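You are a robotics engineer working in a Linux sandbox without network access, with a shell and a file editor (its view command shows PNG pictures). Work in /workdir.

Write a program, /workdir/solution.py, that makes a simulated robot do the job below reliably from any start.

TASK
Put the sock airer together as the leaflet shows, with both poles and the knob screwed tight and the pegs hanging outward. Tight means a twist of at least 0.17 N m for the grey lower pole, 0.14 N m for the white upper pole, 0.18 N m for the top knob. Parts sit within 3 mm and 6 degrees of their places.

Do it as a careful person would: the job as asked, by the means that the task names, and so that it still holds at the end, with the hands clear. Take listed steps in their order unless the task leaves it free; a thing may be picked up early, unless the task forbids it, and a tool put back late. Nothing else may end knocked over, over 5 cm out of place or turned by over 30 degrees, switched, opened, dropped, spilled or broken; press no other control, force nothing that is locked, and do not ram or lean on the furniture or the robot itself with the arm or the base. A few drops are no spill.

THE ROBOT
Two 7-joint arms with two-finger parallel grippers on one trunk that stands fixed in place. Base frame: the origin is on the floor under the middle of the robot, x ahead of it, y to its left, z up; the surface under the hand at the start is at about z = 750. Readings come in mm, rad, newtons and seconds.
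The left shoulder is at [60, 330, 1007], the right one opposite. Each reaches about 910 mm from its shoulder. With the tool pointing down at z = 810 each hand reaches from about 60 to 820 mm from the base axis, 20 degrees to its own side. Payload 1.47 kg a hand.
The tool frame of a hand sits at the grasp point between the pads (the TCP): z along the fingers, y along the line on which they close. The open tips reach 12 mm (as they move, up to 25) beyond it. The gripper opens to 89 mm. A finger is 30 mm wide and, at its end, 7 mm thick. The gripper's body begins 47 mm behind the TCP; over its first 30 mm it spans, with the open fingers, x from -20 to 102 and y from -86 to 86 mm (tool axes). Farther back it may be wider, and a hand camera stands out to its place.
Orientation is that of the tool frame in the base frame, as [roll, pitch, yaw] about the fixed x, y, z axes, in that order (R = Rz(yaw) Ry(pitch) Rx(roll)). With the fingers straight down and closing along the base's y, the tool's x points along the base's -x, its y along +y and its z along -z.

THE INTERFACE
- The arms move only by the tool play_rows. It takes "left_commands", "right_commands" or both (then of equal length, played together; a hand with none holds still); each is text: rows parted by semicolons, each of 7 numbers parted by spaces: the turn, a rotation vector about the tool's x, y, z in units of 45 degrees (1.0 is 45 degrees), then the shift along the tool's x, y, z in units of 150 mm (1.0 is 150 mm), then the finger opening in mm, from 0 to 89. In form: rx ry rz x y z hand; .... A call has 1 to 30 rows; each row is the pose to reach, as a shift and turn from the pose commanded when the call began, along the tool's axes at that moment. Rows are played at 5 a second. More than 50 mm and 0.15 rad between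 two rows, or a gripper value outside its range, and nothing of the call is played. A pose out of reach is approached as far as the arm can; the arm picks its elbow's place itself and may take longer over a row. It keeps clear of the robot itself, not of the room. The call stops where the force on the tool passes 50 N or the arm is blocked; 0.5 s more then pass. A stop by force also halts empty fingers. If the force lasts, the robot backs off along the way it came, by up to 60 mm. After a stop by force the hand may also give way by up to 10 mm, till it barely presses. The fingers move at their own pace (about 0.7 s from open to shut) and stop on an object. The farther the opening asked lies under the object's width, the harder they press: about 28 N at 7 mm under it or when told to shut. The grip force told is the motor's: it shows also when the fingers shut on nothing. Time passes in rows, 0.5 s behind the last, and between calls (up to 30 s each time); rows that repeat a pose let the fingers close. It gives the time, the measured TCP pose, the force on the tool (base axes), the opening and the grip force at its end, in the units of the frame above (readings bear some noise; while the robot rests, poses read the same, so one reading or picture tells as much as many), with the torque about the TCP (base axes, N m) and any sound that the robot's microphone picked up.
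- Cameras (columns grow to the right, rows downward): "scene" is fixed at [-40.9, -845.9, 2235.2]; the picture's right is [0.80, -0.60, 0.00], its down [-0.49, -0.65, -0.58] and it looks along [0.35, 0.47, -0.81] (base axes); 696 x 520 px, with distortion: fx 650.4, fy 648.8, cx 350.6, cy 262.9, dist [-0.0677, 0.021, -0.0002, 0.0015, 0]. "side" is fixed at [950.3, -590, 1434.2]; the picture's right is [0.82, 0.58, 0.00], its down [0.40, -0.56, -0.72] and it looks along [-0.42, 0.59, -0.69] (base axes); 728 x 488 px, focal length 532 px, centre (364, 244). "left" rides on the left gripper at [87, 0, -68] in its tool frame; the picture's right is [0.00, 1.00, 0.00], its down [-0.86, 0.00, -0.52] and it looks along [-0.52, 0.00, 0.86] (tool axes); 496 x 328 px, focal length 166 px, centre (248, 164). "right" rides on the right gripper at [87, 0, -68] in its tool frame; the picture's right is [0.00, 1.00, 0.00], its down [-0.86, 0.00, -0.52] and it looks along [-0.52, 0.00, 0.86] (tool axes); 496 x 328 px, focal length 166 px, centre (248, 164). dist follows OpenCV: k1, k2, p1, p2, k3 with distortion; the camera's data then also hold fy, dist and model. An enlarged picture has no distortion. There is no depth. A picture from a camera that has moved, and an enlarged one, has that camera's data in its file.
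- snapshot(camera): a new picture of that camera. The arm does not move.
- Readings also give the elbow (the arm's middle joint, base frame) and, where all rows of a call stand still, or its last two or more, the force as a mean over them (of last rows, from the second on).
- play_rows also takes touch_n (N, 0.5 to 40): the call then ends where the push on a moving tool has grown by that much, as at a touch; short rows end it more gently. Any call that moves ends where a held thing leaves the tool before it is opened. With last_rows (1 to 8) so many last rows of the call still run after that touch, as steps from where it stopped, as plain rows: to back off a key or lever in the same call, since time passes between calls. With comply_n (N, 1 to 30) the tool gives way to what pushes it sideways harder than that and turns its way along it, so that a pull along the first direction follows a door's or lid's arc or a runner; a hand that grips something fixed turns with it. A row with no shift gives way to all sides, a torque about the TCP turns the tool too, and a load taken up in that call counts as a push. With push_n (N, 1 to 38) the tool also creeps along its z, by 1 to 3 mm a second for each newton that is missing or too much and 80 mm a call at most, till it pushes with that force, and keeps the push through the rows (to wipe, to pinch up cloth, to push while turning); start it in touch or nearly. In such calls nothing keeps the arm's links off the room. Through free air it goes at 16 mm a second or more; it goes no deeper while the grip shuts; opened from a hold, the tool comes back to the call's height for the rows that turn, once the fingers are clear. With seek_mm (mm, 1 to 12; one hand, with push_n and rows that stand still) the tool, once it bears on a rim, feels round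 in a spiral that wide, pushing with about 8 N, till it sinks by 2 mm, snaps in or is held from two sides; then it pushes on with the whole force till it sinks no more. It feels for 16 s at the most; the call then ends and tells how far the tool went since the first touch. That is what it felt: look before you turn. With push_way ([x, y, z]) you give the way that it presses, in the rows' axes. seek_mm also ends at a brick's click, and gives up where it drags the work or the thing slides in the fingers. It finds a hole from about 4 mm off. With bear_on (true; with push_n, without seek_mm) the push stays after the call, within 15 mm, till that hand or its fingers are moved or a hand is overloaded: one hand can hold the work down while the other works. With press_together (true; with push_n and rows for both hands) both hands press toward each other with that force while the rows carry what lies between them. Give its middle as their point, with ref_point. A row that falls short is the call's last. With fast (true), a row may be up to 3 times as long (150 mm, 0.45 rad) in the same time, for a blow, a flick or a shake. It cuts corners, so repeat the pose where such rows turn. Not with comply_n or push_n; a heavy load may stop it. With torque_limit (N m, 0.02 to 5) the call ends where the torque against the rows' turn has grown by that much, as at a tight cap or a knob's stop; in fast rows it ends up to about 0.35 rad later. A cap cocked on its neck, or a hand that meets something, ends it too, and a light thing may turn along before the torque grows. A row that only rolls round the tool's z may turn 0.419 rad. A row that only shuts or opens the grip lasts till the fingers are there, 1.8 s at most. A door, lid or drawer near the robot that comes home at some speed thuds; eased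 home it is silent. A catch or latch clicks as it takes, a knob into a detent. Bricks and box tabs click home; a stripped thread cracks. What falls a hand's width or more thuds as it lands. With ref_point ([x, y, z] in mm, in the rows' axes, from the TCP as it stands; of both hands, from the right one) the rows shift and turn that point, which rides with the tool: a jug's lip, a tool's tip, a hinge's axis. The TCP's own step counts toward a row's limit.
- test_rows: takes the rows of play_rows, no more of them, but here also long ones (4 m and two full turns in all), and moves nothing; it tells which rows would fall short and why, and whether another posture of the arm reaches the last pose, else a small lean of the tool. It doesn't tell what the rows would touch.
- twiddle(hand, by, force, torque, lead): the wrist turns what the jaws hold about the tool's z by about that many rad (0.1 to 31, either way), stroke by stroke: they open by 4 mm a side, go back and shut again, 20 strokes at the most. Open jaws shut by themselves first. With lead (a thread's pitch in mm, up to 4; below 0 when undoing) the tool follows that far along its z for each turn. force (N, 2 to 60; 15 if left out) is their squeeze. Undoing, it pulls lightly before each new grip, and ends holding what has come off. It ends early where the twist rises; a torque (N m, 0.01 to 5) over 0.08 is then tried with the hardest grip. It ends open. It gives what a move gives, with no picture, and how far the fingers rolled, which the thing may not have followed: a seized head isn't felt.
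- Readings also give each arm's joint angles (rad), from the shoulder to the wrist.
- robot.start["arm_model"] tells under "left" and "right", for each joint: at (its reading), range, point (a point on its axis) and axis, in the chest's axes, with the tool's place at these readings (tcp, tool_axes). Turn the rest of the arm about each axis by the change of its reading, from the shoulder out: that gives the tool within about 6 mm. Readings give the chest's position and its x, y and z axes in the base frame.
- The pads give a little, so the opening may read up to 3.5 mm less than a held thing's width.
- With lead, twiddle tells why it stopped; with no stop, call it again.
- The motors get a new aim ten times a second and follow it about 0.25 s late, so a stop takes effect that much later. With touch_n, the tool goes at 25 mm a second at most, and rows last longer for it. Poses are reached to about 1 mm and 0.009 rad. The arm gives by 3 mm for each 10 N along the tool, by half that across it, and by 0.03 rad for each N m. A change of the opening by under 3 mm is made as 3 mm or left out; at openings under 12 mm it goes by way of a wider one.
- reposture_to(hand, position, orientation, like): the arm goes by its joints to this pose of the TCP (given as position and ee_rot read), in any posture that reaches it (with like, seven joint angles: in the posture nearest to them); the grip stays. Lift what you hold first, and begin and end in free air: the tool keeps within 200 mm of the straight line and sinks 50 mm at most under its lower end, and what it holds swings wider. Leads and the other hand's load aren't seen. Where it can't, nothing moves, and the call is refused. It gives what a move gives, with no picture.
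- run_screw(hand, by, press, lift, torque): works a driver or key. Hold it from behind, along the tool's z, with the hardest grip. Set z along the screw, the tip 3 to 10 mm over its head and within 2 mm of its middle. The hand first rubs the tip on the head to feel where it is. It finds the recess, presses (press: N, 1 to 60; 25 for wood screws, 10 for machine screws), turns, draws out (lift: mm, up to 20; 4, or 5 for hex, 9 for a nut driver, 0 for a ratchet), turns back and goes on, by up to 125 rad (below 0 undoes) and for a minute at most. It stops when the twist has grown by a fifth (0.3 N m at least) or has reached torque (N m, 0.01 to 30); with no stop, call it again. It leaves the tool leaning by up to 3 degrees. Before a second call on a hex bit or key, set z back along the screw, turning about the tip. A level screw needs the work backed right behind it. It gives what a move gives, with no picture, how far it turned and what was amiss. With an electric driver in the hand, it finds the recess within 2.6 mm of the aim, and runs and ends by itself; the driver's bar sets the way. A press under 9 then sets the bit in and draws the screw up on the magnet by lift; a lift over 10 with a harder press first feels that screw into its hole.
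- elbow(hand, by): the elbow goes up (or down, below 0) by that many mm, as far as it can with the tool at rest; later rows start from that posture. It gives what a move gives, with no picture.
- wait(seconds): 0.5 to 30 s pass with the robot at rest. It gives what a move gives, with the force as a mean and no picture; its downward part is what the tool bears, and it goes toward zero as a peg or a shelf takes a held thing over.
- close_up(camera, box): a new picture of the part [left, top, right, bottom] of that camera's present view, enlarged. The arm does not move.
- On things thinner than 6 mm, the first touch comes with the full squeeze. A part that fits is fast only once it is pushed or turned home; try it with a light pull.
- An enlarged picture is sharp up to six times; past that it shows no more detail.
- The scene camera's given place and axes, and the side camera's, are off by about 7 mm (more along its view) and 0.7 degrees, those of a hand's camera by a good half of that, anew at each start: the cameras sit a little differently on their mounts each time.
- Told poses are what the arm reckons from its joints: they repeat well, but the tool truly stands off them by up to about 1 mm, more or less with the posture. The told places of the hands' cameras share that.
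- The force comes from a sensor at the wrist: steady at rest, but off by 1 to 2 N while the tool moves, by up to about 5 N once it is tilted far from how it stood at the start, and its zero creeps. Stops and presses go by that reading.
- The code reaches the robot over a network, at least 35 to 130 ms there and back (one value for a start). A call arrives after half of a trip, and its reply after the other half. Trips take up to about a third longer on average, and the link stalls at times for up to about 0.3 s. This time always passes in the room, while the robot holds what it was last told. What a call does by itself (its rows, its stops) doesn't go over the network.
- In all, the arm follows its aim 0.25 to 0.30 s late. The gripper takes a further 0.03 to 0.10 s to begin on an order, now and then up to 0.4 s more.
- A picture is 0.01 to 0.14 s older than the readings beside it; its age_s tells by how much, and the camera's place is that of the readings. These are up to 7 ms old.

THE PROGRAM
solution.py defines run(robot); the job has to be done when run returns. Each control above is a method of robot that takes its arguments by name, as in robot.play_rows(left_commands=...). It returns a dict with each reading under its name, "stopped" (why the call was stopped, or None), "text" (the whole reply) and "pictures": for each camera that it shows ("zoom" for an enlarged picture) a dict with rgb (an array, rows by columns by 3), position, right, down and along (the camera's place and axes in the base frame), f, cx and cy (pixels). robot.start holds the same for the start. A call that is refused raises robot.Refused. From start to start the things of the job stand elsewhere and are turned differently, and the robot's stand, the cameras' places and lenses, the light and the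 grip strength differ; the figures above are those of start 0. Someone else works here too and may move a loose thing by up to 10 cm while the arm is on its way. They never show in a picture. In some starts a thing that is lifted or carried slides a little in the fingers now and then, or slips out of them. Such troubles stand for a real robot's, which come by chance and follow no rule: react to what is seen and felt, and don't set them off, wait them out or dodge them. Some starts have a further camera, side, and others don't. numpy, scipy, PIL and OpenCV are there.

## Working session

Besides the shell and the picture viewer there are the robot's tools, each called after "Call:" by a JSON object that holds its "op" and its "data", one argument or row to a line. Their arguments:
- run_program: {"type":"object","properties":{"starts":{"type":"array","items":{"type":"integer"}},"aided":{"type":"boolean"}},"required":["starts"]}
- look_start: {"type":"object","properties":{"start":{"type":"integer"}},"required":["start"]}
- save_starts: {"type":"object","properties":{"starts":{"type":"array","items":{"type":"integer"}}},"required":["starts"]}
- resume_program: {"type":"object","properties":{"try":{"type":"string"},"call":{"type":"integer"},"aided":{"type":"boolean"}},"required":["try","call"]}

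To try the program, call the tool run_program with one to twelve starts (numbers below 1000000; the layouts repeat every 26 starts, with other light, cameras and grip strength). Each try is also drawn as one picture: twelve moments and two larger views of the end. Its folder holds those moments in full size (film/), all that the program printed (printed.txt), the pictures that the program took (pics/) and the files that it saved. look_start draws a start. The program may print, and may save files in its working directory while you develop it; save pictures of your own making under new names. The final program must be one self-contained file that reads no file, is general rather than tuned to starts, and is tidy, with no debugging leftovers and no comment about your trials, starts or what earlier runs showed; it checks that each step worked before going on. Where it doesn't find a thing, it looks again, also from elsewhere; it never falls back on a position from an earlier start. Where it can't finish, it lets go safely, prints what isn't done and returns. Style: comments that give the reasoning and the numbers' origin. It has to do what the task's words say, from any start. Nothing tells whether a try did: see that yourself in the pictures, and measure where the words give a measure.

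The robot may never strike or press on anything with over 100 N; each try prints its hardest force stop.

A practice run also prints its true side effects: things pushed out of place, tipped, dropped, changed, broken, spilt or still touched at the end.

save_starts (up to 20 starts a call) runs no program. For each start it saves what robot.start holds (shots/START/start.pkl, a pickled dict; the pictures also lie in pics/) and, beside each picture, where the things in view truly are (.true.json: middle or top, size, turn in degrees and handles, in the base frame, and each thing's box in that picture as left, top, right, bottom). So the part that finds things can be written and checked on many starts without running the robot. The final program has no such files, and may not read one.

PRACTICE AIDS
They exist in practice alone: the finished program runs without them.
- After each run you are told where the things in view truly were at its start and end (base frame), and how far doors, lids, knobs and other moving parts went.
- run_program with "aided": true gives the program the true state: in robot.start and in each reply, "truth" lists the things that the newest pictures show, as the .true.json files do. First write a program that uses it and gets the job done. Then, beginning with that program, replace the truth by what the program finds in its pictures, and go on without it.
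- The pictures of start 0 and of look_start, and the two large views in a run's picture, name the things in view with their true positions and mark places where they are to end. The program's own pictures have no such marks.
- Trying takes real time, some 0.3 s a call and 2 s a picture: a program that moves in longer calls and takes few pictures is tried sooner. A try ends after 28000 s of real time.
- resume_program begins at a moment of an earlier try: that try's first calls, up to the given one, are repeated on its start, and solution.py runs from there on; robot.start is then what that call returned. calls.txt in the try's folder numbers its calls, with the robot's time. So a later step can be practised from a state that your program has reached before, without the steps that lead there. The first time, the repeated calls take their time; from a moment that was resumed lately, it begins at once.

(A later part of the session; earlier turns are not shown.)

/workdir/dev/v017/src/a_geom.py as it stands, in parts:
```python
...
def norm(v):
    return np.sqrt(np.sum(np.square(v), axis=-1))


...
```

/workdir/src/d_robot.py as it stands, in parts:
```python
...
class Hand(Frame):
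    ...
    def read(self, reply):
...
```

```bash
cd /workdir && for s in 2 14 6 11; do echo "=== $s"; grep "CHAOS\|TROUBLE\|Not done\|found \|SET DOWN\|DRAG" runs/018_start$s/log.txt | awk '/CHAOS/{f=1} f' | sed -E 's/ +/ /g; s/^\[([0-9]+) [0-9]+ [0-9]+ (p[0-9]+)\]/\1 \2/' | grep -v "held thing left the tool$" | cut -c1-135 | head -34; done
```

```text
=== 2
414 p95 CHAOS drop <arm [ 523.6 -217.6 877.1] tilt0.2 yaw-65.2 q0.91>
425 p98 found <arm [ 587.6 -179. 755. ] tilt86.4 yaw-34.0 q0.73> | true [ 0.6 0.4 -0.9] -34.00 90
435 p101 found <arm [ 588.3 -178.4 754.4] tilt88.6 yaw-34.1 q0.76> | true [-0.1 -0.1 -0.3] -34.00 90
446 p103 SET DOWN right arm T([ 607.38 -173.04 780.87] [ 127.3 -127.3 0. ])
452 p103 TROUBLE the arm cannot be fitted as it is held
462 p106 found <arm [ 602.2 -131.8 755.5] tilt85.0 yaw-89.9 q0.86> | true [ 0.4 1.3 -1.6] -90.00 90
472 p109 found <arm [ 602.3 -131.5 755.3] tilt85.8 yaw-90.1 q0.88> | true [ 0.4 1. -1.3] -90.00 90
777 p168 CHAOS drop <lock disc [486.7 111. 932.6] tilt1.4 yaw-2.1 q0.86>
790 p171 found <lock disc [486.2 110.6 758.6] tilt0.9 yaw-0.6 q0.82> | true [-0. 0.4 -0.6] 56.00 0
1094 p227 TROUBLE the peg does not go down
1130 p237 TROUBLE the peg is not to be seen in its place
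1205 p254 TROUBLE the peg is not to be seen in its place
=== 14
429 p100 CHAOS drop <arm [ 561. -191.2 905.3] tilt0.2 yaw-76.1 q0.92>
442 p103 found <arm [ 587.7 -287.6 778.6] tilt1.5 yaw106.0 q0.86> | true [ 0.3 0.1 -0.9] -74.00 0
453 p106 found <arm [ 560. -190.4 778.3] tilt0.4 yaw-74.0 q0.96> | true [ 0. -0. -0.7] -74.00 0
523 p117 CHAOS drop <arm [ 536.9 -169.8 940.4] tilt0.3 yaw-139.4 q0.92>
535 p120 found <arm [ 549.2 -175.7 754.7] tilt87.8 yaw-177.7 q0.82> | true [ 0.1 0.2 -0.7] -178.00 90
549 p123 found <arm [ 549.4 -175.9 755.1] tilt89.5 yaw-178.0 q0.83> | true [-0. 0. -0.6] -178.00 90
674 p146 CHAOS drop <arm [ 721.1 -196.6 948.4] tilt2.1 yaw173.1 q0.93>
687 p149 found <arm [ 736.2 -136.9 754.1] tilt90.2 yaw131.4 q0.78> | true [ 0.7 0.2 -0.2] 131.00 90
700 p152 found <arm [ 736.3 -136.7 754.2] tilt91.3 yaw131.4 q0.88> | true [ 0.7 0.1 -0.3] 131.00 90
710 p153 TROUBLE the fingers shut to 0.0 mm at the arm
719 p156 found <arm [ 745.8 -128.9 754.6] tilt88.7 yaw136.5 q0.80> | true [ 0.1 0.6 -0.4] 136.00 90
731 p159 found <arm [ 745.8 -128.1 754.1] tilt90.5 yaw136.5 q0.93> | true [ 0.2 -0.2 -0.2] 136.00 90
740 p160 TROUBLE the fingers shut to 0.0 mm at the arm
750 p163 found <arm [ 753.2 -121.4 754.1] tilt89.8 yaw138.0 q0.83> | true [ 0.6 1.1 -0. ] 138.00 90
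762 p166 found <arm [ 753.3 -121.1 754.2] tilt91.1 yaw137.9 q0.83> | true [ 0.4 0.8 -0.2] 138.00 90
771 p167 TROUBLE the fingers shut to 0.0 mm at the arm
780 p170 found <arm [ 758.5 -116.4 754.2] tilt91.2 yaw139.1 q0.83> | true [ 0.8 0.9 -0.3] 139.00 90
796 p173 found <arm [ 758.9 -116.3 754. ] tilt90.3 yaw138.8 q0.94> | true [ 0.4 0.6 -0.1] 139.00 90
813 p175 SET DOWN left arm T([482.91 447.92 806.43] [ 127.3 -127.3 0. ])
821 p175 TROUBLE the arm cannot be fitted as it is held
830 p178 found <arm [488.4 396.4 754.4] tilt89.6 yaw90.0 q0.83> | true [ 0. 0.1 -0.2] 90.00 90
839 p181 found <arm [488.8 396.7 754.1] tilt90.1 yaw90.0 q0.95> | true [-0.3 -0.2 -0.1] 90.00 90
914 p193 TROUBLE there is no getting at the arm
926 p196 found <arm [ 599.8 -220.5 777.9] tilt0.1 yaw-90.0 q0.89> | true [ 0.2 -0. -0.2] -90.00 0
926 p196 found <arm [ 561.8 -190.2 779. ] tilt0.7 yaw-76.0 q0.82> | true [-0. 0.2 -1.3] -76.00 0
936 p199 found <arm [ 562.2 -189.9 778. ] tilt0.1 yaw-76.0 q0.95> | true [-0.5 -0.1 -0.4] -76.00 0
942 p202 TROUBLE there is no getting at the arm
950 p205 found <arm [ 599.6 -220.3 777.7] tilt0.2 yaw-90.1 q0.95> | true [ 0.5 -0.2 -0.2] -90.00 0
950 p205 found <arm [ 561.6 -190. 778.5] tilt0.4 yaw-75.9 q0.92> | true [ 0.1 0. -0.8] -76.00 0
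960 p208 found <arm [ 561.9 -189.8 778.3] tilt0.3 yaw-75.9 q0.95> | true [-0.2 -0.3 -0.6] -76.00 0
968 p211 TROUBLE there is no getting at the arm
976 p214 found <arm [ 599.7 -220.1 777.8] tilt0.2 yaw-90.0 q0.92> | true [ 0.2 -0.4 -0.1] -90.00 0
976 p214 found <arm [ 561.9 -190. 778.6] tilt0.1 yaw-75.8 q0.91> | true [-0.3 -0.1 -1. ] -76.00 0
986 p217 found <arm [ 561.9 -190. 778.4] tilt0.3 yaw-75.8 q0.93> | true [-0.2 -0. -0.8] -76.00 0
=== 6
225 p63 CHAOS drop <grey pole [835. 197.5 805.4] tilt3.0 yaw-2.4 q0.84>
239 p66 found <grey pole [835. 198.2 750. ] tilt0.1 yaw0.0 q0.95>
619 p131 CHAOS drop <arm [ 671. -175.6 875.5] tilt0.2 yaw-87.1 q0.90>
631 p134 found <arm [ 723.4 -190. 758.5] tilt109.2 yaw-9.4 q0.88> | true [ 0.2 0.1 -1.6] -10.00 109
643 p137 found <arm [ 723.8 -190.3 757.6] tilt107.7 yaw-9.5 q0.94> | true [-0.2 0.4 -1.1] -10.00 109
768 p159 TROUBLE the lock disc is not where it was
777 p162 found <lock disc [543.6 201.8 758.4] tilt0.7 yaw0.1 q0.94> | true [-0.5 1.2 -0.4] 91.00 0
807 p166 refused [ 159.43 -315.69 866.24] [ 0.51 -0.29 0. 2.8 0.42 1.5 -0.33] [ 0.86 -0.19 0. 2.78 -0.27 1.58 0.69] it found no way the
845 p171 CHAOS drop <knob [590.6 158.8 847.3] tilt1.6 yaw0.2 q0.79>
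860 p174 found <knob [578.5 200.1 773.2] tilt86.7 yaw26.2 q0.93>
875 p177 found <knob [578.5 199.7 773.2] tilt87.3 yaw26.2 q0.80>
886 p179 SET DOWN left knob T([494.51 441.61 784.42] [ 127.3 -127.3 0. ])
891 p179 TROUBLE the knob cannot be fitted as it is held
900 p182 found <knob [499.1 458.6 765.1] tilt86.8 yaw0.3 q0.92>
909 p185 found <knob [499.1 459.5 766.2] tilt93.0 yaw-1.8 q0.87>
909 p185 DRAG left <knob [499.1 459.5 766.2] tilt93.0 yaw-1.8 q0.87> [24. -0.03 -0. ] T([477.83 449.59 800.75] [127.3 127.3 0. ]) True
916 p185 TROUBLE there is no getting at the knob
924 p188 found <knob [517.2 459.2 765.2] tilt89.7 yaw0.2 q0.90>
934 p191 found <knob [516.9 458.8 765.2] tilt87.6 yaw-0.4 q0.74>
954 p196 SET DOWN left knob T([494.48 456.24 784.39] [ 127.3 -127.3 0. ])
959 p196 TROUBLE the knob cannot be fitted as it is held
968 p199 found <knob [494.4 437.6 765.1] tilt85.8 yaw178.6 q0.90>
978 p202 found <knob [494.2 437.8 765.1] tilt85.3 yaw179.3 q0.87>
989 p204 SET DOWN left knob T([494.5 441.58 784.47] [ 127.3 -127.3 0. ])
994 p204 TROUBLE the knob cannot be fitted as it is held
1002 p207 found <knob [494.5 459.9 765.2] tilt89.8 yaw-1.6 q0.88>
1011 p210 found <knob [494.3 440.3 765.2] tilt86.5 yaw178.2 q0.82>
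1022 p212 SET DOWN left knob T([494.69 441.38 784.29] [ 127.3 -127.3 0. ])
1027 p212 TROUBLE the knob cannot be fitted as it is held
1036 p215 found <knob [494.4 460.2 766. ] tilt92.3 yaw-0.3 q0.85>
1046 p218 found <knob [494.1 440.8 765.1] tilt84.8 yaw179.0 q0.91>
1058 p220 SET DOWN left knob T([494.68 441.56 784.29] [ 127.3 -127.3 0. ])
1063 p220 TROUBLE the knob cannot be fitted as it is held
1071 p223 found <knob [497.2 460.9 765.1] tilt86.8 yaw-0.8 q0.91>
=== 11
452 p98 CHAOS drop <arm [ 503.1 -168.4 871.8] tilt0.1 yaw-89.8 q0.91>
463 p101 found <arm [ 502.7 -205.2 782.9] tilt85.2 yaw-50.6 q0.68> | true [ 0.9 0.4 -0.9] -51.00 90
473 p104 found <arm [ 546.5 -170.9 777.8] tilt0.1 yaw-79.3 q0.90> | true [ 0.1 -0.4 -0.1] -79.00 0
531 p115 CHAOS drop <arm [ 595.7 -154.9 936. ] tilt0.1 yaw-104.8 q0.93>
543 p118 found <arm [ 569.6 -156.3 781.9] tilt91.3 yaw-81.8 q0.71> | true [ 0.8 -0.2 -0.2] -82.00 90
553 p121 found <arm [ 569.9 -156.5 781.9] tilt90.5 yaw-81.7 q0.97> | true [0.4 0. 0.1] -82.00 90
681 p142 TROUBLE there is no getting at the arm
690 p145 found <arm [ 546.9 -170.8 777.7] tilt0.3 yaw-81.0 q0.94> | true [ 0.2 -0.3 -0.1] -81.00 0
690 p145 found <arm [ 504.6 -203.8 782.9] tilt88.0 yaw-53.8 q0.84> | true [ 0.3 -0.4 -0.7] -54.00 90
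701 p148 found <arm [ 504.6 -203.9 781.9] tilt90.2 yaw-53.8 q0.93> | true [ 0.3 -0.3 0.1] -54.00 90
767 p162 CHAOS drop <arm [ 517. -215.7 976.2] tilt89.8 yaw80.8 q0.94>
782 p165 found <arm [ 582.2 -204.5 791.4] tilt96.5 yaw108.0 q0.90> | true [ 1.2 -0.3 -0.2] 108.00 96
848 p195 found <arm [ 582.5 -204.1 791.3] tilt94.8 yaw108.0 q0.92> | true [ 0.8 -0.8 -0.2] 108.00 96
909 p216 found <arm [ 582.3 -204.2 791.2] tilt95.3 yaw108.1 q0.91> | true [ 1.2 -0.7 -0.1] 108.00 96
922 p219 found <arm [ 582.5 -204.6 791. ] tilt95.2 yaw108.1 q0.95> | true [ 1. -0.3 -0. ] 108.00 96
1056 p243 CHAOS drop <knob [587.8 150.9 865.1] tilt1.8 yaw0.0 q0.77>
1071 p246 found <knob [609.3 162.8 758.1] tilt0.4 yaw0.0 q0.90>
1083 p247 TROUBLE the fingers shut to 36.4 mm at the knob
1094 p250 found <knob [607.3 159.7 758.1] tilt0.4 yaw0.0 q0.84>
1116 p254 refused [ 196.54 -202.48 1020.38] [-0.25 -0.73 0.4 2.57 0.26 1.89 0.55] [-1. -0.77 0.6 2.6 0.73 2.26 1.65] it found no way th
1134 p255 TROUBLE the knob does not go down
1157 p259 TROUBLE the knob does not go down
1186 p263 TROUBLE the knob does not go down
1207 p267 TROUBLE the knob does not go down
1234 p271 TROUBLE the knob does not go down
1261 p275 TROUBLE the knob does not go down
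1298 p282 TROUBLE the knob does not go down
1325 p286 TROUBLE the knob does not go down
1348 p290 TROUBLE the knob does not go down
1373 p294 TROUBLE the knob does not go down
1396 p298 TROUBLE the knob does not go down
1399 p299 SET DOWN left knob T([485.39 439.79 783.74] [172.9 -37.8 3.4])
```

```bash
cd /workdir && N=40 W=220 ./rng 018_start2 1020 1206 | grep -v "airer True"; echo ...; N=60 W=170 ./rng 018_start2 1086 1122 all | grep -v " wait "
```

```text
1026 p215 lined up 3 0.93 T([-1.19 1.08 0.37] [-2.1 1.7 -1.1]) base 0.96 T([-0.06 0.05 -0.23] [0.5 -0.4 -0.3]) 750.11
1030 p215 proud [0.37 0.14 -0.8] [0.1 -0.4 2.6]
1034 p217 down 0.91 363.20 T([0.12 -0.23 -0.07] [-0. -0.1 -0.1])
1040 p219 INSPECT <peg [387.9 -62.2 936.1] tilt5.1 yaw174.9 q0.94> 2 T([0.56 0.73 0.44] [-0.5 5.5 0.4]) z 185.9 | true [0.7 -0.4 -0.7] 175.00 5
1040 p219 === SAVED peg3
1040 p219 PICK right <peg [831.2 -348.7 756.4] tilt65.3 yaw-59.6 q0.80> w 9.90 cost 0.73 True T([843.08 -378.04 784.98] [-154.9 83.2 -36.5]) 34 | true [0.6 -1.4 -0.5] -59.00 66
1048 p220 hover 0.90 [0.19 -1.8 0.04]
1068 p224 held 0.84 3 T([-0.33 0.53 1.11] [6. 2.7 -10.2])
1068 p224 FIT right peg [-60. 103.92 185.] T([440.86 72.45 919.86] [73.1 121.5 -31.3])
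1084 p227 lined up 3 0.93 T([-2. 0.98 -0.04] [-1.8 0.5 -1.6]) base 0.92 T([0.41 -0.04 0.29] [0. -0.8 -1.2]) 750.93
1093 p227 proud [0.12 0.1 11.41] [0. 0.2 1.2]
1094 p227 TROUBLE the peg does not go down
1097 p228 held 0.85 1 T([0.08 -0.03 0.05] [0.1 0. -0.])
1097 p228 FIT right peg [-60. 103.92 185.] T([442.17 74.18 919.36] [73.6 119. -32.])
1103 p231 lined up 3 0.96 T([-1.89 0.9 0.1] [-1.6 1.2 -1.6]) base 0.93 T([0.93 -0.06 0.63] [0.1 -0.9 -1.3]) 750.84
1113 p231 proud [0.09 0.18 -2.27] [-0.7 0.8 0.3]
1117 p233 down 0.62 231.00 T([0.68 -0.81 1.81] [1.1 1.3 1.9])
1123 p235 INSPECT <peg [461.3 37.9 937.8] tilt5.0 yaw113.4 q0.47> 2 T([0.22 0.22 0.48] [0.7 5.9 0.8]) z 187.7 | true [-77.5 -106. -2.5] 175.00 5
1130 p237 INSPECT <peg [460.1 37.5 936.6] tilt7.1 yaw144.3 q0.33> 4 T([1.05 -3.21 -0.08] [2.2 7.7 29.6]) z 187.1 | true [-73.4 -102.7 -1.1] 175.00 5
1130 p237 LOST <peg [455.8 33.6 934.4] tilt0.0 yaw115.8 q0.33>
1130 p237 TROUBLE the peg is not to be seen in its place
1140 p240 PICK right <peg [582.4 -493.4 763.4] tilt55.6 yaw-63.5 q0.83> w 9.90 cost 0.53 True T([598.27 -525.46 781.3] [147.5 -91.8 13.5]) 24 | true [0.4 -1. -0.2] -64.00 56
1147 p241 hover 0.88 [-0.57 -0.78 0.1]
1154 p242 held 0.88 1 T([-0.16 1.08 0.28] [-0.1 -0.1 0.])
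1154 p242 FIT right peg [-60. 103.92 185.] T([440.66 65.08 915.06] [73.8 117.7 -30.6])
1172 p245 lined up 3 0.94 T([-0.16 -0.45 0.13] [-0.2 0.5 0.5]) base 0.90 T([1.29 -0.11 0.87] [0.2 -1. -1.8]) 750.67
1177 p248 lined up 3 0.91 T([-0.34 -0.57 0.03] [-0. 0.1 1.2]) base 0.91 T([1.54 -0.1 1.16] [0.2 -0.9 -1.7]) 750.76
1187 p248 proud [-0.77 0.36 -2.2] [0.1 -0.1 0.1]
1191 p250 down 0.64 209.20 T([0.2 0.52 2.17] [0.3 3.9 -1.2])
1197 p252 INSPECT <peg [461.7 39.3 937.8] tilt4.5 yaw108.7 q0.45> 2 T([-0.13 1.4 0.09] [-0. 5.3 -3.9]) z 187.7 | true [-77.5 -107.7 -2.5] 175.00 5
...
1087 p227 . r play {'touch_n': 6.0} [445.1 75.9 939.5] e [-0. 0.4 -0.5] F [-0.2 0.1 0.2] M [0.03 -0.02 0.03] w 12.00 23.30
1089 p227 . r play {'touch_n': 6.0} [445.1 75.8 940.1] e [0.3 0.3 -0.1] F [-0.3 0.2 0.2] M [0.01 -0.02 0.03] w 12.00 23.30
1091 p227 . r play {'touch_n': 6.0} [444.9 75.9 939.1] e [0.5 0.4 -0.6] F [-0.1 0.2 0.] M [0. 0. 0.01] w 12.00 22.70
1093 p227 . r play {'touch_n': 3} [444.8 76. 933.1] e [0. 0. 0.] F [0. 0.2 1.2] M [-0.04 -0.02 0.01] w 12.00 23.10 stopped in row 10 (right hand): TOUCH
1093 p227 proud [0.12 0.1 11.41] [0. 0.2 1.2]
1094 p227 . r play {'touch_n': 12} [444.5 75.9 956.6] e [-0.3 -0.1 -0.1] F [-0.2 0.2 -0.2] M [-0.02 -0.02 0.02] w 12.00 23.00
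1094 p227 TROUBLE the peg does not go down
1095 p227 . r play [444.5 75.8 956.3] e [-0.3 -0.2 -0.4] F [-0.1 0.3 -0.2] M [-0.03 -0.01 0.] w 12.00 23.10
1097 p228 held 0.85 1 T([0.08 -0.03 0.05] [0.1 0. -0.])
1097 p228 FIT right peg [-60. 103.92 185.] T([442.17 74.18 919.36] [73.6 119. -32.])
1098 p228 . r repo [442.8 74.3 963.9] e [0.6 0.1 -0.5] F [0. 0.2 -0.1] M [-0.02 0. 0.] w 12.00 22.40
1099 p228 . r play {'touch_n': 6.0} [442. 75.1 943.1] e [-0.2 0.9 -0.3] F [-0.1 0.2 0.2] M [0.02 -0.01 0.02] w 12.00 22.40
1103 p231 airer True T([509.02 -72.28 750.31] [0. -0. -5.1]) 1 [0.0, 0.0, 0.0, 0.49, 0.84, 0.94, 0.12, 0.83, 0.84, 0.0, 0.93, 0.9, 0.59]
1103 p231 lined up 3 0.96 T([-1.89 0.9 0.1] [-1.6 1.2 -1.6]) base 0.93 T([0.93 -0.06 0.63] [0.1 -0.9 -1.3]) 750.84
1104 p231 . r play {'touch_n': 6.0} [445.4 77.4 940.8] e [0.5 0. 0.2] F [-0.1 0.2 -0.1] M [-0.01 -0.01 0.01] w 12.00 22.60
1106 p231 . r play {'touch_n': 6.0} [444.4 78.7 940.4] e [-0.1 0.4 -0.2] F [-0.1 0.1 -0.1] M [-0.01 -0.02 0.01] w 12.00 23.10
1108 p231 . r play {'touch_n': 6.0} [444.5 78.5 940.5] e [-0.3 0.6 -0.2] F [0. -0.1 -0.1] M [0.02 0. 0.02] w 12.00 22.90
1110 p231 . r play {'touch_n': 6.0} [445.3 78.3 939.9] e [0.2 0.7 -0.7] F [-0.1 0.1 0.2] M [0.02 0. 0.02] w 12.00 22.80
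1112 p231 . r play {'touch_n': 3} [445.5 78. 932.4] e [0.4 0.4 0.8] F [-0.1 0. 2.8] M [-0.12 -0.04 -0.01] w 12.00 22.50
1113 p231 . r play {'touch_n': 4} [444.9 78.4 920.2] e [-0.2 0.8 -0.4] F [-0.7 0.8 0.3] M [0. -0.04 0.06] w 12.00 23.40
1113 p231 proud [0.09 0.18 -2.27] [-0.7 0.8 0.3]
1114 p231 . r play [445.1 78.2 922.] e [0. 0.6 -0.5] F [-0.2 0.2 -0.1] M [0.01 -0.01 0.02] w 12.00 23.10
1117 p233 down 0.62 231.00 T([0.68 -0.81 1.81] [1.1 1.3 1.9])
1118 p233 . r play [445.1 78.2 921.9] e [0. 0.6 -0.6] F [0. 0. 0.] M [0.01 -0.01 0.02] w 20.50 0.10 heard: thud, thud, thud
1119 p233 . r play [445.1 78.2 921.9] e [0. 0. 0.] F [0. 0. 0.1] M [0.03 0. 0.01] w 35.60 0.00 heard: thud
1120 p233 . r play [433.4 106. 954.5] e [0.2 -0.7 -0.2] F [0.3 0.2 0.1] M [0. 0.02 -0.01] w 35.60 0.00
```

```bash
cd /workdir && ./sv 018_start2 224:227 225:227 226:227 228:231 229:231 230:231; N=30 W=170 ./rng 018_start2 1068 1085 all | grep -v " wait "
```

```text
1068 p224 held 0.84 3 T([-0.33 0.53 1.11] [6. 2.7 -10.2])
1068 p224 FIT right peg [-60. 103.92 185.] T([440.86 72.45 919.86] [73.1 121.5 -31.3])
1069 p224 . l repo [291.8 85.2 1180.3] e [0.1 0.5 -0.2] F [0.6 0.4 -0.6] M [-0.05 -0.08 -0.02] w 36.30 0.00
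1070 p224 . l repo [401.2 296.7 1124.1] e [0.3 -0.1 -0.2] F [-0.1 0.1 -0.4] M [-0.02 -0.07 0.02] w 36.30 0.00
1071 p224 . l repo [350.3 440.6 1080.2] e [0.3 0.6 0.2] F [0. 0.2 -0.6] M [-0.03 -0.02 0.03] w 36.30 0.00
1072 p224 . r repo [440.5 73. 1014.5] e [-0.3 0.6 -0.3] F [0. 0.1 -0.2] M [-0.01 0. 0.] w 12.00 23.00
1073 p224 . r repo [440.5 72.6 965.2] e [-0.3 0.2 0.4] F [-0.3 0.1 -0.2] M [-0.01 -0.05 0.04] w 12.00 23.20
1074 p224 . r play {'touch_n': 6.0} [441.3 72.6 943.5] e [0.4 0.2 -0.4] F [0. 0.2 0.1] M [0. 0. 0.01] w 12.00 23.40
1077 p225 . l repo [350. 530.6 1109.9] e [-0.3 0.6 -0.2] F [-0.1 0.2 -0.5] M [-0.05 -0.02 0.02] w 36.30 0.10
1078 p225 . l repo [544.3 184.7 1104.5] e [0.7 -0.4 0.] F [0.6 0.2 -0.6] M [-0.08 0.08 0.04] w 36.30 0.00
1079 p225 . l repo [543.7 185. 1054.7] e [0.1 -0.1 0.2] F [0.5 0.6 -1.] M [-0.12 0.1 0.05] w 36.30 0.00
1082 p226 . l repo [543.7 185. 1054.6] e [0.1 -0.1 0.1] F [0.6 0.7 -0.6] M [-0.1 0.1 0.06] w 36.30 0.00
1084 p227 airer True T([508.49 -74.11 750.47] [0. -0. -5.]) 1 [0.0, 0.0, 0.0, 0.6, 0.86, 0.88, 0.75, 0.92, 0.92, 0.0, 0.94, 0.91, 0.64]
1084 p227 lined up 3 0.93 T([-2. 0.98 -0.04] [-1.8 0.5 -1.6]) base 0.92 T([0.41 -0.04 0.29] [0. -0.8 -1.2]) 750.93
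1085 p227 . r play {'touch_n': 6.0} [444. 76.1 939.4] e [-0.3 0.4 -0.3] F [-0.2 0. 0.1] M [0.03 -0.03 0.04] w 12.00 23.10
```

View /workdir/pics/a.png

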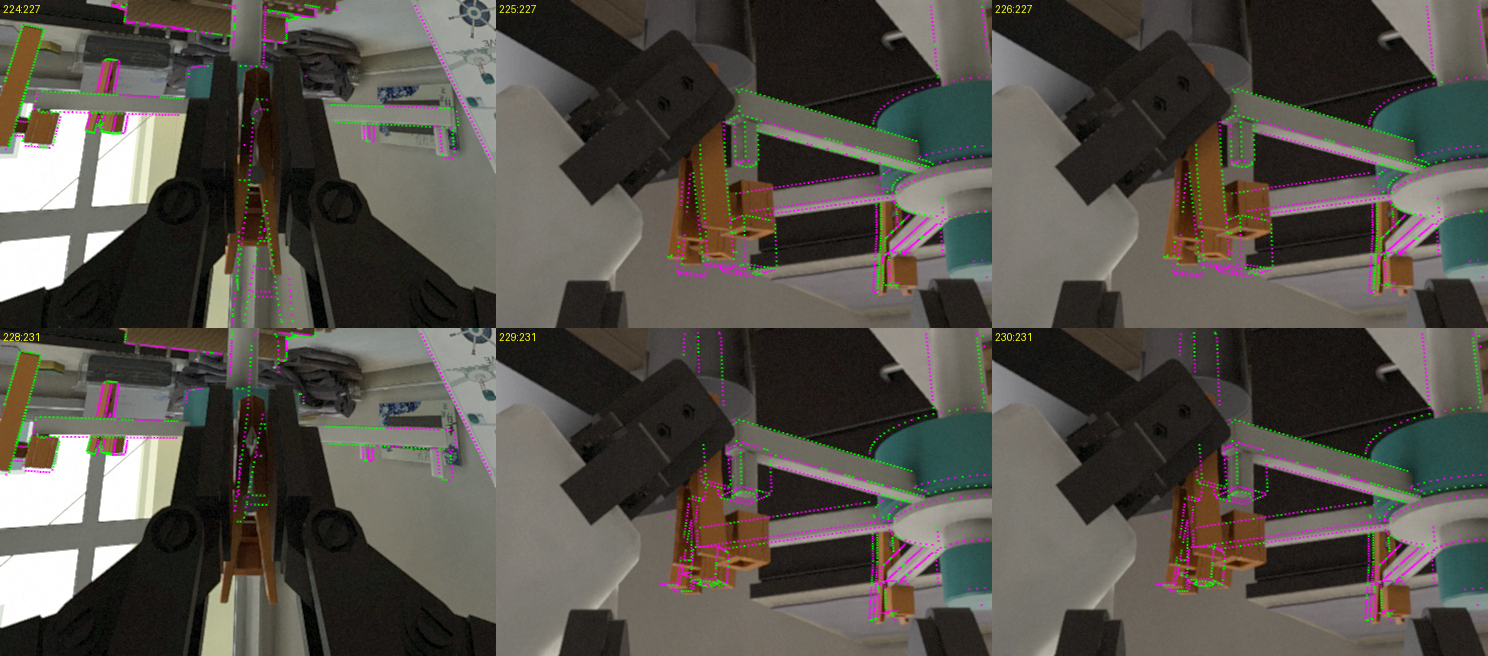

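```bash
cd /workdir && ./sv 018_start2 231- 232- 247- 248- 249- 251-;  N=30 W=170 ./rng 018_start2 1177 1194 all | grep -v " wait "
```

```text
1177 p248 airer True T([509.93 -69.59 750.49] [-0. -0. -5.6]) 1 [0.0, 0.0, 0.0, 0.18, 0.64, 0.76, 0.37, 0.76, 0.87, 0.0, 0.62, 0.86, 0.45]
1177 p248 lined up 3 0.91 T([-0.34 -0.57 0.03] [-0. 0.1 1.2]) base 0.91 T([1.54 -0.1 1.16] [0.2 -0.9 -1.7]) 750.76
1178 p248 . r play {'touch_n': 6.0} [449.2 75.7 936.8] e [-0.2 -0.3 0.2] F [0.1 0.1 0.2] M [0.03 0.01 0.] w 12.00 22.80
1180 p248 . r play {'touch_n': 6.0} [449.1 77.2 937.] e [-0.2 0.7 0.] F [-0.1 0.2 0.1] M [0.01 -0.01 0.01] w 12.00 22.90
1182 p248 . r play {'touch_n': 6.0} [449.8 75.4 937.7] e [0.4 -0.1 0.1] F [-0.1 0. 0.1] M [0.02 -0.01 0.02] w 12.00 22.70
1184 p248 . r play {'touch_n': 6.0} [448.6 76.1 937.6] e [-0.2 -0.1 0.1] F [0.1 -0.2 0.] M [0.04 0.01 0.01] w 12.00 22.70
1186 p248 . r play {'touch_n': 3} [448.8 75.8 929.2] e [0. -0.4 0.7] F [0.1 -0.3 2.5] M [-0.06 -0.03 0.02] w 12.00 23.30
1187 p248 . r play {'touch_n': 4} [448.4 76.5 917.3] e [-0.4 0.3 -0.2] F [0.1 -0.1 0.1] M [0.04 0.02 0.01] w 12.00 23.30
1187 p248 proud [-0.77 0.36 -2.2] [0.1 -0.1 0.1]
1188 p248 . r play [448.7 76.6 919.3] e [-0.1 0.4 -0.2] F [0. 0. 0.] M [0.02 0. 0.01] w 12.00 22.40
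1191 p250 down 0.64 209.20 T([0.2 0.52 2.17] [0.3 3.9 -1.2])
1192 p250 . r play [448.7 76.5 919.1] e [-0.1 0.3 -0.4] F [0.1 -0.1 0.1] M [0.04 0.01 0.01] w 20.70 0.00 heard: thud, thud, thud
1193 p250 . r play [448.6 76.5 919.1] e [-0.1 0. 0.] F [0.1 -0.1 0.1] M [0.04 0.01 0.01] w 35.60 0.10
1194 p250 . r play [437. 104.9 951.7] e [-0.3 -0.7 0.2] F [0. -0.3 0.1] M [0.05 -0.01 0.03] w 35.60 0.00
```

View /workdir/pics/a.png

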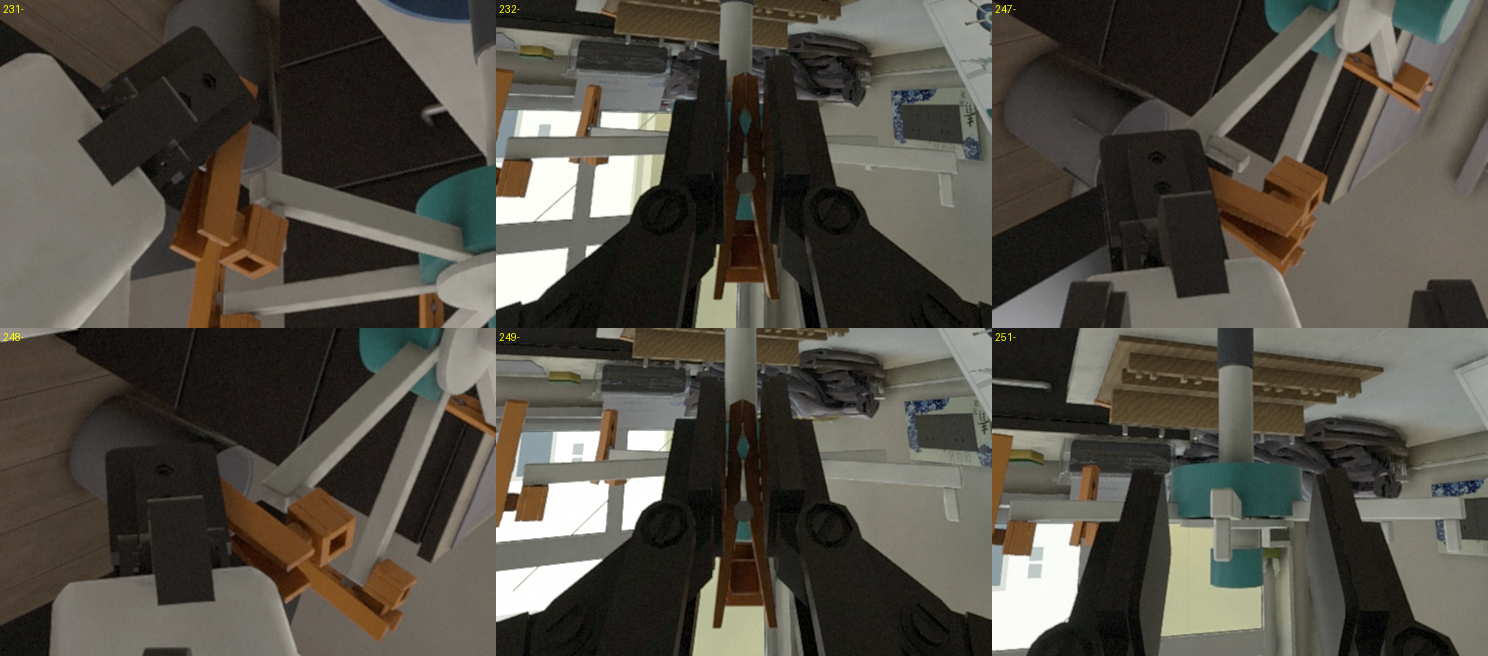

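```bash
cd /workdir && cat > /tmp/a3.py <<'E'
import re,glob,numpy as np,collections
def nums(s): return np.array([float(x) for x in re.findall(r'-?\d+\.?\d*(?:e-?\d+)?',s)])
rows=collections.defaultdict(list)
for f in sorted(glob.glob('/workdir/runs/01[4-8]_start*/log.txt')):
    L=open(f).read().split('\n')
    for i,l in enumerate(L):
        if '] FIT' in l: kind=l.split('FIT ')[1].split()[1]
        if '] lined up' in l: base=nums(l.split('base')[1]); lq=nums(l.split('lined up')[1])[1]
        if '] proud [' in l and kind in('peg','arm'):
            a=nums(l.split('proud')[1]); d=None; out='?'
            for m in L[i+1:]:
                if '] down' in m: d=nums(m.split('down')[1])
                if 'TROUBLE' in m: out=m.split('TROUBLE')[1][9:25]; break
                if 'SAVED' in m: out='ok'; break
            if d is not None: rows[kind].append((out,f.split('/')[3],l.split()[0],a[2],a[5],d[0],d[0]-lq,np.linalg.norm(d[2:5]),np.linalg.norm(d[5:8]),*base[1:8]))
np.set_printoptions(precision=2,suppress=True,linewidth=200)
for k,R in rows.items():
    A=np.array([r[3:] for r in R if r[0]=='ok']); print(k,len(A),'proud F q dq move turn base(6) z'); print(np.percentile(A,[0,2,10,50,90,98,100],axis=0))
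    for r in R:
        if r[0]!='ok' or (k=='peg' and (r[5]<.75 or r[4]<1)): print(r[:3],np.array(r[3:]))
E
python /tmp/a3.py
```

```text
arm 244 proud F q dq move turn base(6) z
[[ -1.34  -0.1    0.64  -0.31   0.05   0.1   -0.62  -0.7   -0.48  -0.4   -1.9   -0.5  748.52]
 [ -1.18   0.67   0.76  -0.16   0.14   0.14  -0.48  -0.55  -0.37  -0.3   -0.11  -0.3  749.29]
 [ -0.98   1.43   0.83  -0.09   0.23   0.24  -0.27  -0.39  -0.18  -0.2   -0.1   -0.2  749.5 ]
 [ -0.5    2.6    0.9   -0.03   0.46   0.72   0.12  -0.11   0.14  -0.05   0.1    0.   749.87]
 [ -0.02   3.3    0.94   0.01   1.13   1.73   0.46   0.36   0.4    0.1    0.2    0.2  750.28]
 [  0.37   3.81   0.95   0.06   2.54   2.4    0.66   0.62   0.6    0.2    0.3    0.4  750.56]
 [  1.39   4.1    0.96   0.11   2.95   4.14   0.81   0.82   0.95   1.1    0.3    0.4  750.92]]
('has shifted in t', '014_start105', '[336') [ -0.18   0.5    0.9   -0.05   3.91   0.68   0.13   0.13   0.12  -0.1   -0.    -0.1  749.87]
('has shifted in t', '014_start113', '[525') [ -0.37   2.6    0.64  -0.25   1.22   6.91   0.26   0.08   0.46   0.2    0.3   -0.3  748.99]
('has shifted in t', '014_start113', '[592') [ -0.32   3.2    0.84  -0.09   5.75   1.88   0.17   0.19   0.77   0.1    0.1   -0.1  748.79]
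('has shifted in t', '014_start113', '[664') [ -1.13   1.9    0.9    0.15   4.52   1.59   0.01   0.52   0.58  -0.1   -0.1   -0.   749.66]
('has shifted in t', '018_start14', '[1217') [ -0.54   3.     0.87   0.16   5.15   1.44  -0.67   0.04  -0.12  -0.2    0.    -0.1  749.92]
('is not to be see', '018_start14', '[1252') [ -0.55   2.6    0.8    0.02   0.71   3.4   -0.62  -0.05  -0.03  -0.1    0.1   -0.3  749.94]
peg 178 proud F q dq move turn base(6) z
[[ -1.7   -1.2    0.75  -0.16   0.04   0.1   -0.73  -0.36  -0.41  -1.5   -0.7   -0.7  749.12]
 [ -1.55   0.4    0.8   -0.07   0.07   0.1   -0.18  -0.14  -0.28  -0.9   -0.4   -0.35 749.44]
 [ -1.39   1.1    0.87  -0.04   0.16   0.16  -0.1   -0.07  -0.19  -0.6   -0.3   -0.1  749.73]
 [ -0.84   2.3    0.91   0.     0.35   0.51   0.06   0.    -0.08   0.1   -0.1   -0.   750.17]
 [ -0.24   3.6    0.94   0.03   0.76   1.1    0.27   0.06   0.06   0.7    0.     0.2  750.57]
 [  0.05   4.75   0.95   0.04   1.11   2.14   0.66   0.11   0.15   0.95   0.1    0.5  750.82]
 [  0.27   6.8    0.96   0.23   2.27   2.83   2.11   0.26   0.93   1.1    0.4    1.7  751.23]]
('ok', '014_start104', '[756') [ -1.17   0.7    0.91   0.     0.28   0.37   0.05   0.01  -0.05  -0.2   -0.4    0.   750.57]
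('ok', '014_start104', '[996') [  0.01   0.5    0.91  -0.02   0.37   0.69   0.16   0.01   0.01   0.4    0.     0.   749.99]
('ok', '014_start105', '[773') [ -1.13   0.4    0.93  -0.01   0.8    0.42   0.02  -0.06  -0.13   0.5   -0.1    0.4  749.7 ]
('ok', '014_start108', '[851') [ -1.25   0.9    0.92  -0.02   0.43   0.22   0.06  -0.06  -0.11   1.    -0.4    0.3  750.06]
('ok', '014_start109', '[659') [ -1.2    0.4    0.89  -0.02   0.99   0.54   0.1   -0.    -0.14  -0.4   -0.2    0.   749.75]
('ok', '014_start115', '[756') [ -1.06  -1.1    0.91  -0.01   0.48   0.41  -0.02  -0.02  -0.23  -0.6   -0.2    0.   750.18]
('ok', '014_start115', '[803') [ -1.52   0.5    0.94   0.04   0.33   0.37   0.29   0.01  -0.11   0.1   -0.3    0.   750.69]
('ok', '016_start16', '[1191') [ -1.56   0.9    0.92   0.02   0.44   0.33   0.22   0.07  -0.15   0.1   -0.4   -0.2  750.82]
('ok', '017_start137', '[1023') [ -1.19   0.7    0.93   0.     0.17   0.22   0.12   0.03  -0.16  -0.1   -0.2   -0.   749.72]
('ok', '017_start137', '[1167') [ -1.44   0.3    0.92  -0.01   0.13   0.67   0.08  -0.01  -0.19   0.7   -0.2   -0.   750.04]
('ok', '017_start138', '[1095') [ -1.01   0.8    0.85  -0.06   1.06   2.83   0.06  -0.02  -0.1    0.9   -0.1    0.   750.2 ]
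('ok', '017_start44', '[1033') [ -0.6    0.9    0.94   0.05   0.35   0.42  -0.     0.03   0.06   0.1   -0.1    0.1  750.55]
('ok', '017_start45', '[1088') [ -0.25  -1.2    0.93   0.02   0.42   0.79   0.15   0.03  -0.06   0.5   -0.3    0.2  750.18]
('ok', '017_start46', '[848') [ -0.53   0.8    0.96   0.03   0.22   0.3    0.04   0.05   0.11   0.5    0.     0.   751.07]
('ok', '017_start49', '[958') [  0.27   0.6    0.92  -0.03   0.4    0.82   0.11   0.01  -0.08   0.9   -0.    -0.1  750.07]
('is not to be see', '018_start2', '[1113') [ -2.27   0.3    0.62  -0.34   2.1    2.55   0.93  -0.06   0.63   0.1   -0.9   -1.3  750.84]
('is not to be see', '018_start2', '[1187') [ -2.2    0.1    0.64  -0.27   2.24   4.09   1.54  -0.1    1.16   0.2   -0.9   -1.7  750.76]
('is not to be see', '018_start5', '[1405') [ -0.56   2.1    0.87  -0.04   0.25   0.75   0.25  -0.25   0.93   1.3    0.3    1.3  750.01]
```

```bash
cd /workdir && grep -n "^def fit" -B6 -A75 src/c_vision.py; grep -n "STATION_SLACK =" -A1 src/*.py; cat dev/tools.py | sed -n 1,40p; grep -n "def keep" -A16 dev/debug.py
```

```text
147-    off = steps[3:-3][best] + np.clip(0.5 * (before - after) / (before - 2 * top + after - 1e-6), -0.5, 0.5)
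148-    weight = ramp(strength[rows, best], 0.02, 0.12) * np.where(outer, 1.0, 0.4)
149-    body.shown, body.across = shown, across  #DEV
150-    return points, lever, off, weight, outer
151-
152-
153:def fit(bodies, views, free, reaches=(6, 4, 2.5, 1.5, 1, 0.7), others=()):
154-    """Adjusts frames by least squares till the bodies' edges lie on those in the views.
155-
156-    free maps each frame to how far off it may be: (rad, mm), or six values for its own axes.
157-    Each body's quality becomes the share of its visible edges that were found in their place;
158-    that share of them all is given back. Stations may disagree by 2 mm, so unless some of them
159-    are free, all are let drift in the last rounds.
160-    """
161-    stations = {view.station: view.station.T for view in views}
162-    adrift = stations if len(stations) > 1 and not stations.keys() & free else {}
163-    free = free | dict.fromkeys(adrift, STATION_SLACK)
164-    slots = {frame: slice(6 * i, 6 * i + 6) for i, frame in enumerate(free)}
165-    began = {frame: inv(frame.T) for frame in free}
166-    prior = np.concatenate([np.repeat(s, 6 // len(s)) for s in free.values()] + [[]]) ** -2.0
167-    for reach in (*reaches, None):
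168-        drift = np.concatenate([np.r_[turn_of(began[f] @ f.T), (began[f] @ f.T)[:3, 3]] for f in free] + [[]])
169-        A, b = np.diag(prior), -prior * drift
170-        for body in bodies:
171-            hits, seen = 0.0, 0.0
172-            for view in views:
173-                found = find_edges(body, view, reach or 0.7, {*bodies, *others})
174-                if found is None:
175-                    continue
176-                points, lever, off, weight, outer = found
177-                per_mm = norm(lever)
178-                hits += np.sum(np.where(outer, 1, 0.4) * (weight > 0.05) * (np.abs(off) < 0.8 + 0.3 * per_mm))
179-                seen += np.sum(np.where(outer, 1, 0.4))
180-                if reach is None:
181-                    continue
182-                # Neighbouring points share their errors, so each counts as good to 0.4 mm only.
183-                weight = weight / (1 + np.square(off / (0.3 + 0.3 * reach * per_mm))) ** 2
184-                weight /= np.square(0.4 * per_mm) + 0.5
185-                J = np.zeros((len(off), len(b)))
186-                for frame, W, sign in ((body, body.world, 1), (view.station, view.station.T, -1),
187-                                       (view.mount, view.camera, -1),
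188-                                       (body.carrier, body.carrier and body.carrier.T, 1)):
189-                    if frame in slots and (reach < 2 or frame not in adrift):
190-                        R = W[:3, :3]
191-                        J[:, slots[frame]] += sign * np.hstack([cross(points - W[:3, 3], lever) @ R, lever @ R])
192-                A += J.T @ (J * weight[:, None])
193-                b += J.T @ (weight * off)
194-            body.quality, body.seen = hits / (seen + 5), seen
195-        if reach is not None and free:
196-            step = np.linalg.solve(A, b)
197-            for frame, slot in slots.items():
198-                frame.T = frame.T @ pose(step[slot][3:]) @ turn(step[slot][:3])
199-    for station, told in adrift.items():
200-        station.T = told
201-    return sum(body.quality * body.seen for body in bodies) / (sum(body.seen for body in bodies) + 1e-6)
202-
203-
204-def contrast(shape, T, views, others, step=2.0, shifts=np.zeros((1, 1, 3))):
205-    """The share of a shape's silhouette across which its tint falls, at T and each of the shifts. For
206-    a part, a fall on one side only is the edge of something larger, and wood inside is no part."""
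207-    total, count = np.zeros((2, len(shifts)))
208-    others = tuple(other for other in others if other.shape not in (FOOT, DISH) or other.shape.tint == shape.tint)      # it may lie on those
209-    for view in views:
210-        points, _, outs, outer, shown = shape.outline(apply(inv(T), view.eye))
211-        if not len(some := np.flatnonzero(outer & shown)):
212-            continue
213-        some = some[np.linspace(0, len(some) - 1, 36).astype(int)]
214-        inner, beyond = (view.project(shifts + apply(T, points[some] + k * step * outs[some])) for k in (-1, 1))
215-        tint, clear = view.tint(shape.tint), view.clear(others)
216-        valid = sample(clear, beyond) * sample(clear, inner) * view.inside(beyond)
217-        fall = ramp(sample(tint, inner) - sample(tint, beyond), 0.02, 0.2) * valid
218-        if shape.radius < PART_RADIUS:
219-            fall *= 1 - sample(view.tint("warm"), inner)
220-            total -= norm(fall @ unit((beyond - inner).mean(0))) / len(some)
221-        total, count = total + fall.mean(1), count + valid.mean(1)
222-    return total / (count + 0.3)
223-
224-
225-def sweep(shape, lies, views, low, high, others=(), step=3.0, most=5):
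226-    """Likely poses of a shape: slides it, in each of the lies, over the area from low to high (x, y)."""
227-    grid, found = lattice((-8 * step, -8 * step, 0), (8 * step, 8 * step, 0), step).reshape(-1, 1, 3), []
228-    for x, y in itertools.product(*(np.arange(a + 8 * step, b + 8 * step, 17 * step) for a, b in zip(low, high))):
src/c_vision.py:4:STATION_SLACK = (7e-4, 0.4)     # rad and mm by which a hand stands off its told pose
src/c_vision.py-5-PART_RADIUS = 70                # mm: the loose parts are smaller, the foot and the fixtures larger
import os; os.environ["OPENBLAS_NUM_THREADS"]="1"
import sys,glob,pickle,time,os,json
sys.path.insert(0,'/workdir')
import mont
for _f in sorted(glob.glob('/workdir/src/[a-y]_*.py')): exec(compile(open(_f).read(),_f,'exec'))
np.set_printoptions(precision=2,suppress=True,linewidth=170)
NOM=pose((86.6,0,-67.5),np.array([[0,1,0],[-.8555,0,-.5178],[-.5178,0,.8555]]).T)
NOM[:3,:3]=Rotation.from_matrix(NOM[:3,:3]).as_matrix()
def told(pic): return pose(pic['position'],Rotation.from_matrix(np.column_stack([pic['right'],pic['down'],pic['along']])).as_matrix())
def draw(view,bodies,others=(),k=1,crop=False,gamma=.8):
    im=(255*(view.rgb/255)**gamma).astype('uint8')
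    im=cv2.resize(im,None,fx=k,fy=k,interpolation=cv2.INTER_CUBIC); allp=[]
    for b in bodies:
        r=find_edges(b,view,.7,[*bodies,*others])
        if r is None: continue
        pts,lever,off,w,outer=r
        for p,o,ww,l in zip((view.project(pts)+.5)*k-.5,off,w,norm(lever)):
            ok=ww>.05 and abs(o)<.8+.3*l
            cv2.circle(im,(int(p[0]*16),int(p[1]*16)),12 if k>1 else 6,(0,255,0) if ok else (255,0,255),-1,cv2.LINE_AA,4); allp.append(p)
    if crop and allp:
        a=np.maximum(0,np.min(allp,0)-15).astype(int); b=(np.max(allp,0)+15).astype(int); im=im[a[1]:b[1],a[0]:b[0]]
    return im
def fit_shape(make,par,groups,iters=6,sig=None,reach0=2.5):
    """groups: list of (bodies, views, free, others). Schur-marginalised GN on shape params"""
    par=dict(par); keys=list(par); p0=np.array([par[k] for k in keys])
    for it in range(iters):
        reach=max(.7,reach0*.65**it)
        H=np.diag([1/(sig or {}).get(k,1.5)**2 for k in keys]); g=-H@(np.array([par[k] for k in keys])-p0); cache={}; res=[]
        for bodies,views,free,others in groups:
            for b in bodies:
                if hasattr(b,'arg'):
                    if b.arg not in cache: cache[b.arg]=[make(b.arg,**par)]+[make(b.arg,**{**par,k:par[k]+1e-3}) for k in keys]
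                    b.shape=cache[b.arg][0]
            for f in free:
                if not hasattr(f,'T00'): f.T00=f.T.copy()
            slots={f:slice(6*i,6*i+6) for i,f in enumerate(free)}; n=6*len(free); m=len(keys)
            prior=np.concatenate([np.repeat(s,6//len(s)) for s in free.values()]+[[]])**-2.
            drift=np.concatenate([np.r_[turn_of(inv(f.T00)@f.T),(inv(f.T00)@f.T)[:3,3]] for f in free]+[[]])
            A=np.diag(np.r_[prior,np.zeros(m)]); bb=np.r_[-prior*drift,np.zeros(m)]
            for body in bodies:
16:def keep(hand, picture, view):
17-    _CLOCK[1] += 1; view.number = len(_KEPT)
18-    _KEPT.append(1)
19-    S = globals().get('_SCENE')
20-    state = [(b.shape.name, b.world, b.quality) for b in (S.bodies + [h.held for h in S.hands if h.held])] if S else []
21-    with open('views.pkl', 'ab') as f:
22-        pickle.dump(dict(side=hand.side, jpg=cv2.imencode('.jpg', picture['rgb'], [cv2.IMWRITE_JPEG_QUALITY, 97, cv2.IMWRITE_JPEG_SAMPLING_FACTOR, cv2.IMWRITE_JPEG_SAMPLING_FACTOR_444])[1], pic={k: v for k, v in picture.items() if k != 'rgb'}, station=view.station.T, sid=id(view.station),
23-                         mount=hand.mount.T, gains=hand.gains, w=hand.width, other=(hand.other.T, hand.other.width), state=state, call=_CLOCK[1]), f)
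24-SH={s.name:s for s in (FOOT,DISH,HUB,ARM,PEG,RACK,LOWER,UPPER,DISC,KNOB,BOARD,LEAFLET,TROLLEY,LAUNDRY)}
25-def checkpoint(S,tag):
26-    B=lambda L:[(b.shape.name,b.T,b.quality) for b in L]
27-    pickle.dump(dict(fix=B(S.fixtures),loose=B(S.loose),fitted=B(S.fitted),seats=[S.seats[b] for b in S.fitted],airer=S.airer.T,hands=[(h.mount.T,h.gains,h.opening) for h in S.hands],call=_CLOCK[1],clock=_CLOCK[0],at=[h.T for h in S.hands]),open(f'state_{tag}.pkl','wb')); note('=== SAVED',tag)
28-def restore(S,robot):
29-    import glob
30-    for path in sorted(glob.glob('/workdir/runs/*/state_*.pkl'))[::-1]:
31-        d=pickle.load(open(path,'rb'))
32-        if 'at' in d and all(apart(h.T,T)[0]<1.5 for h,T in zip(S.hands,d['at'])) and abs(d['clock']-robot.start['clock'])<40: break
```

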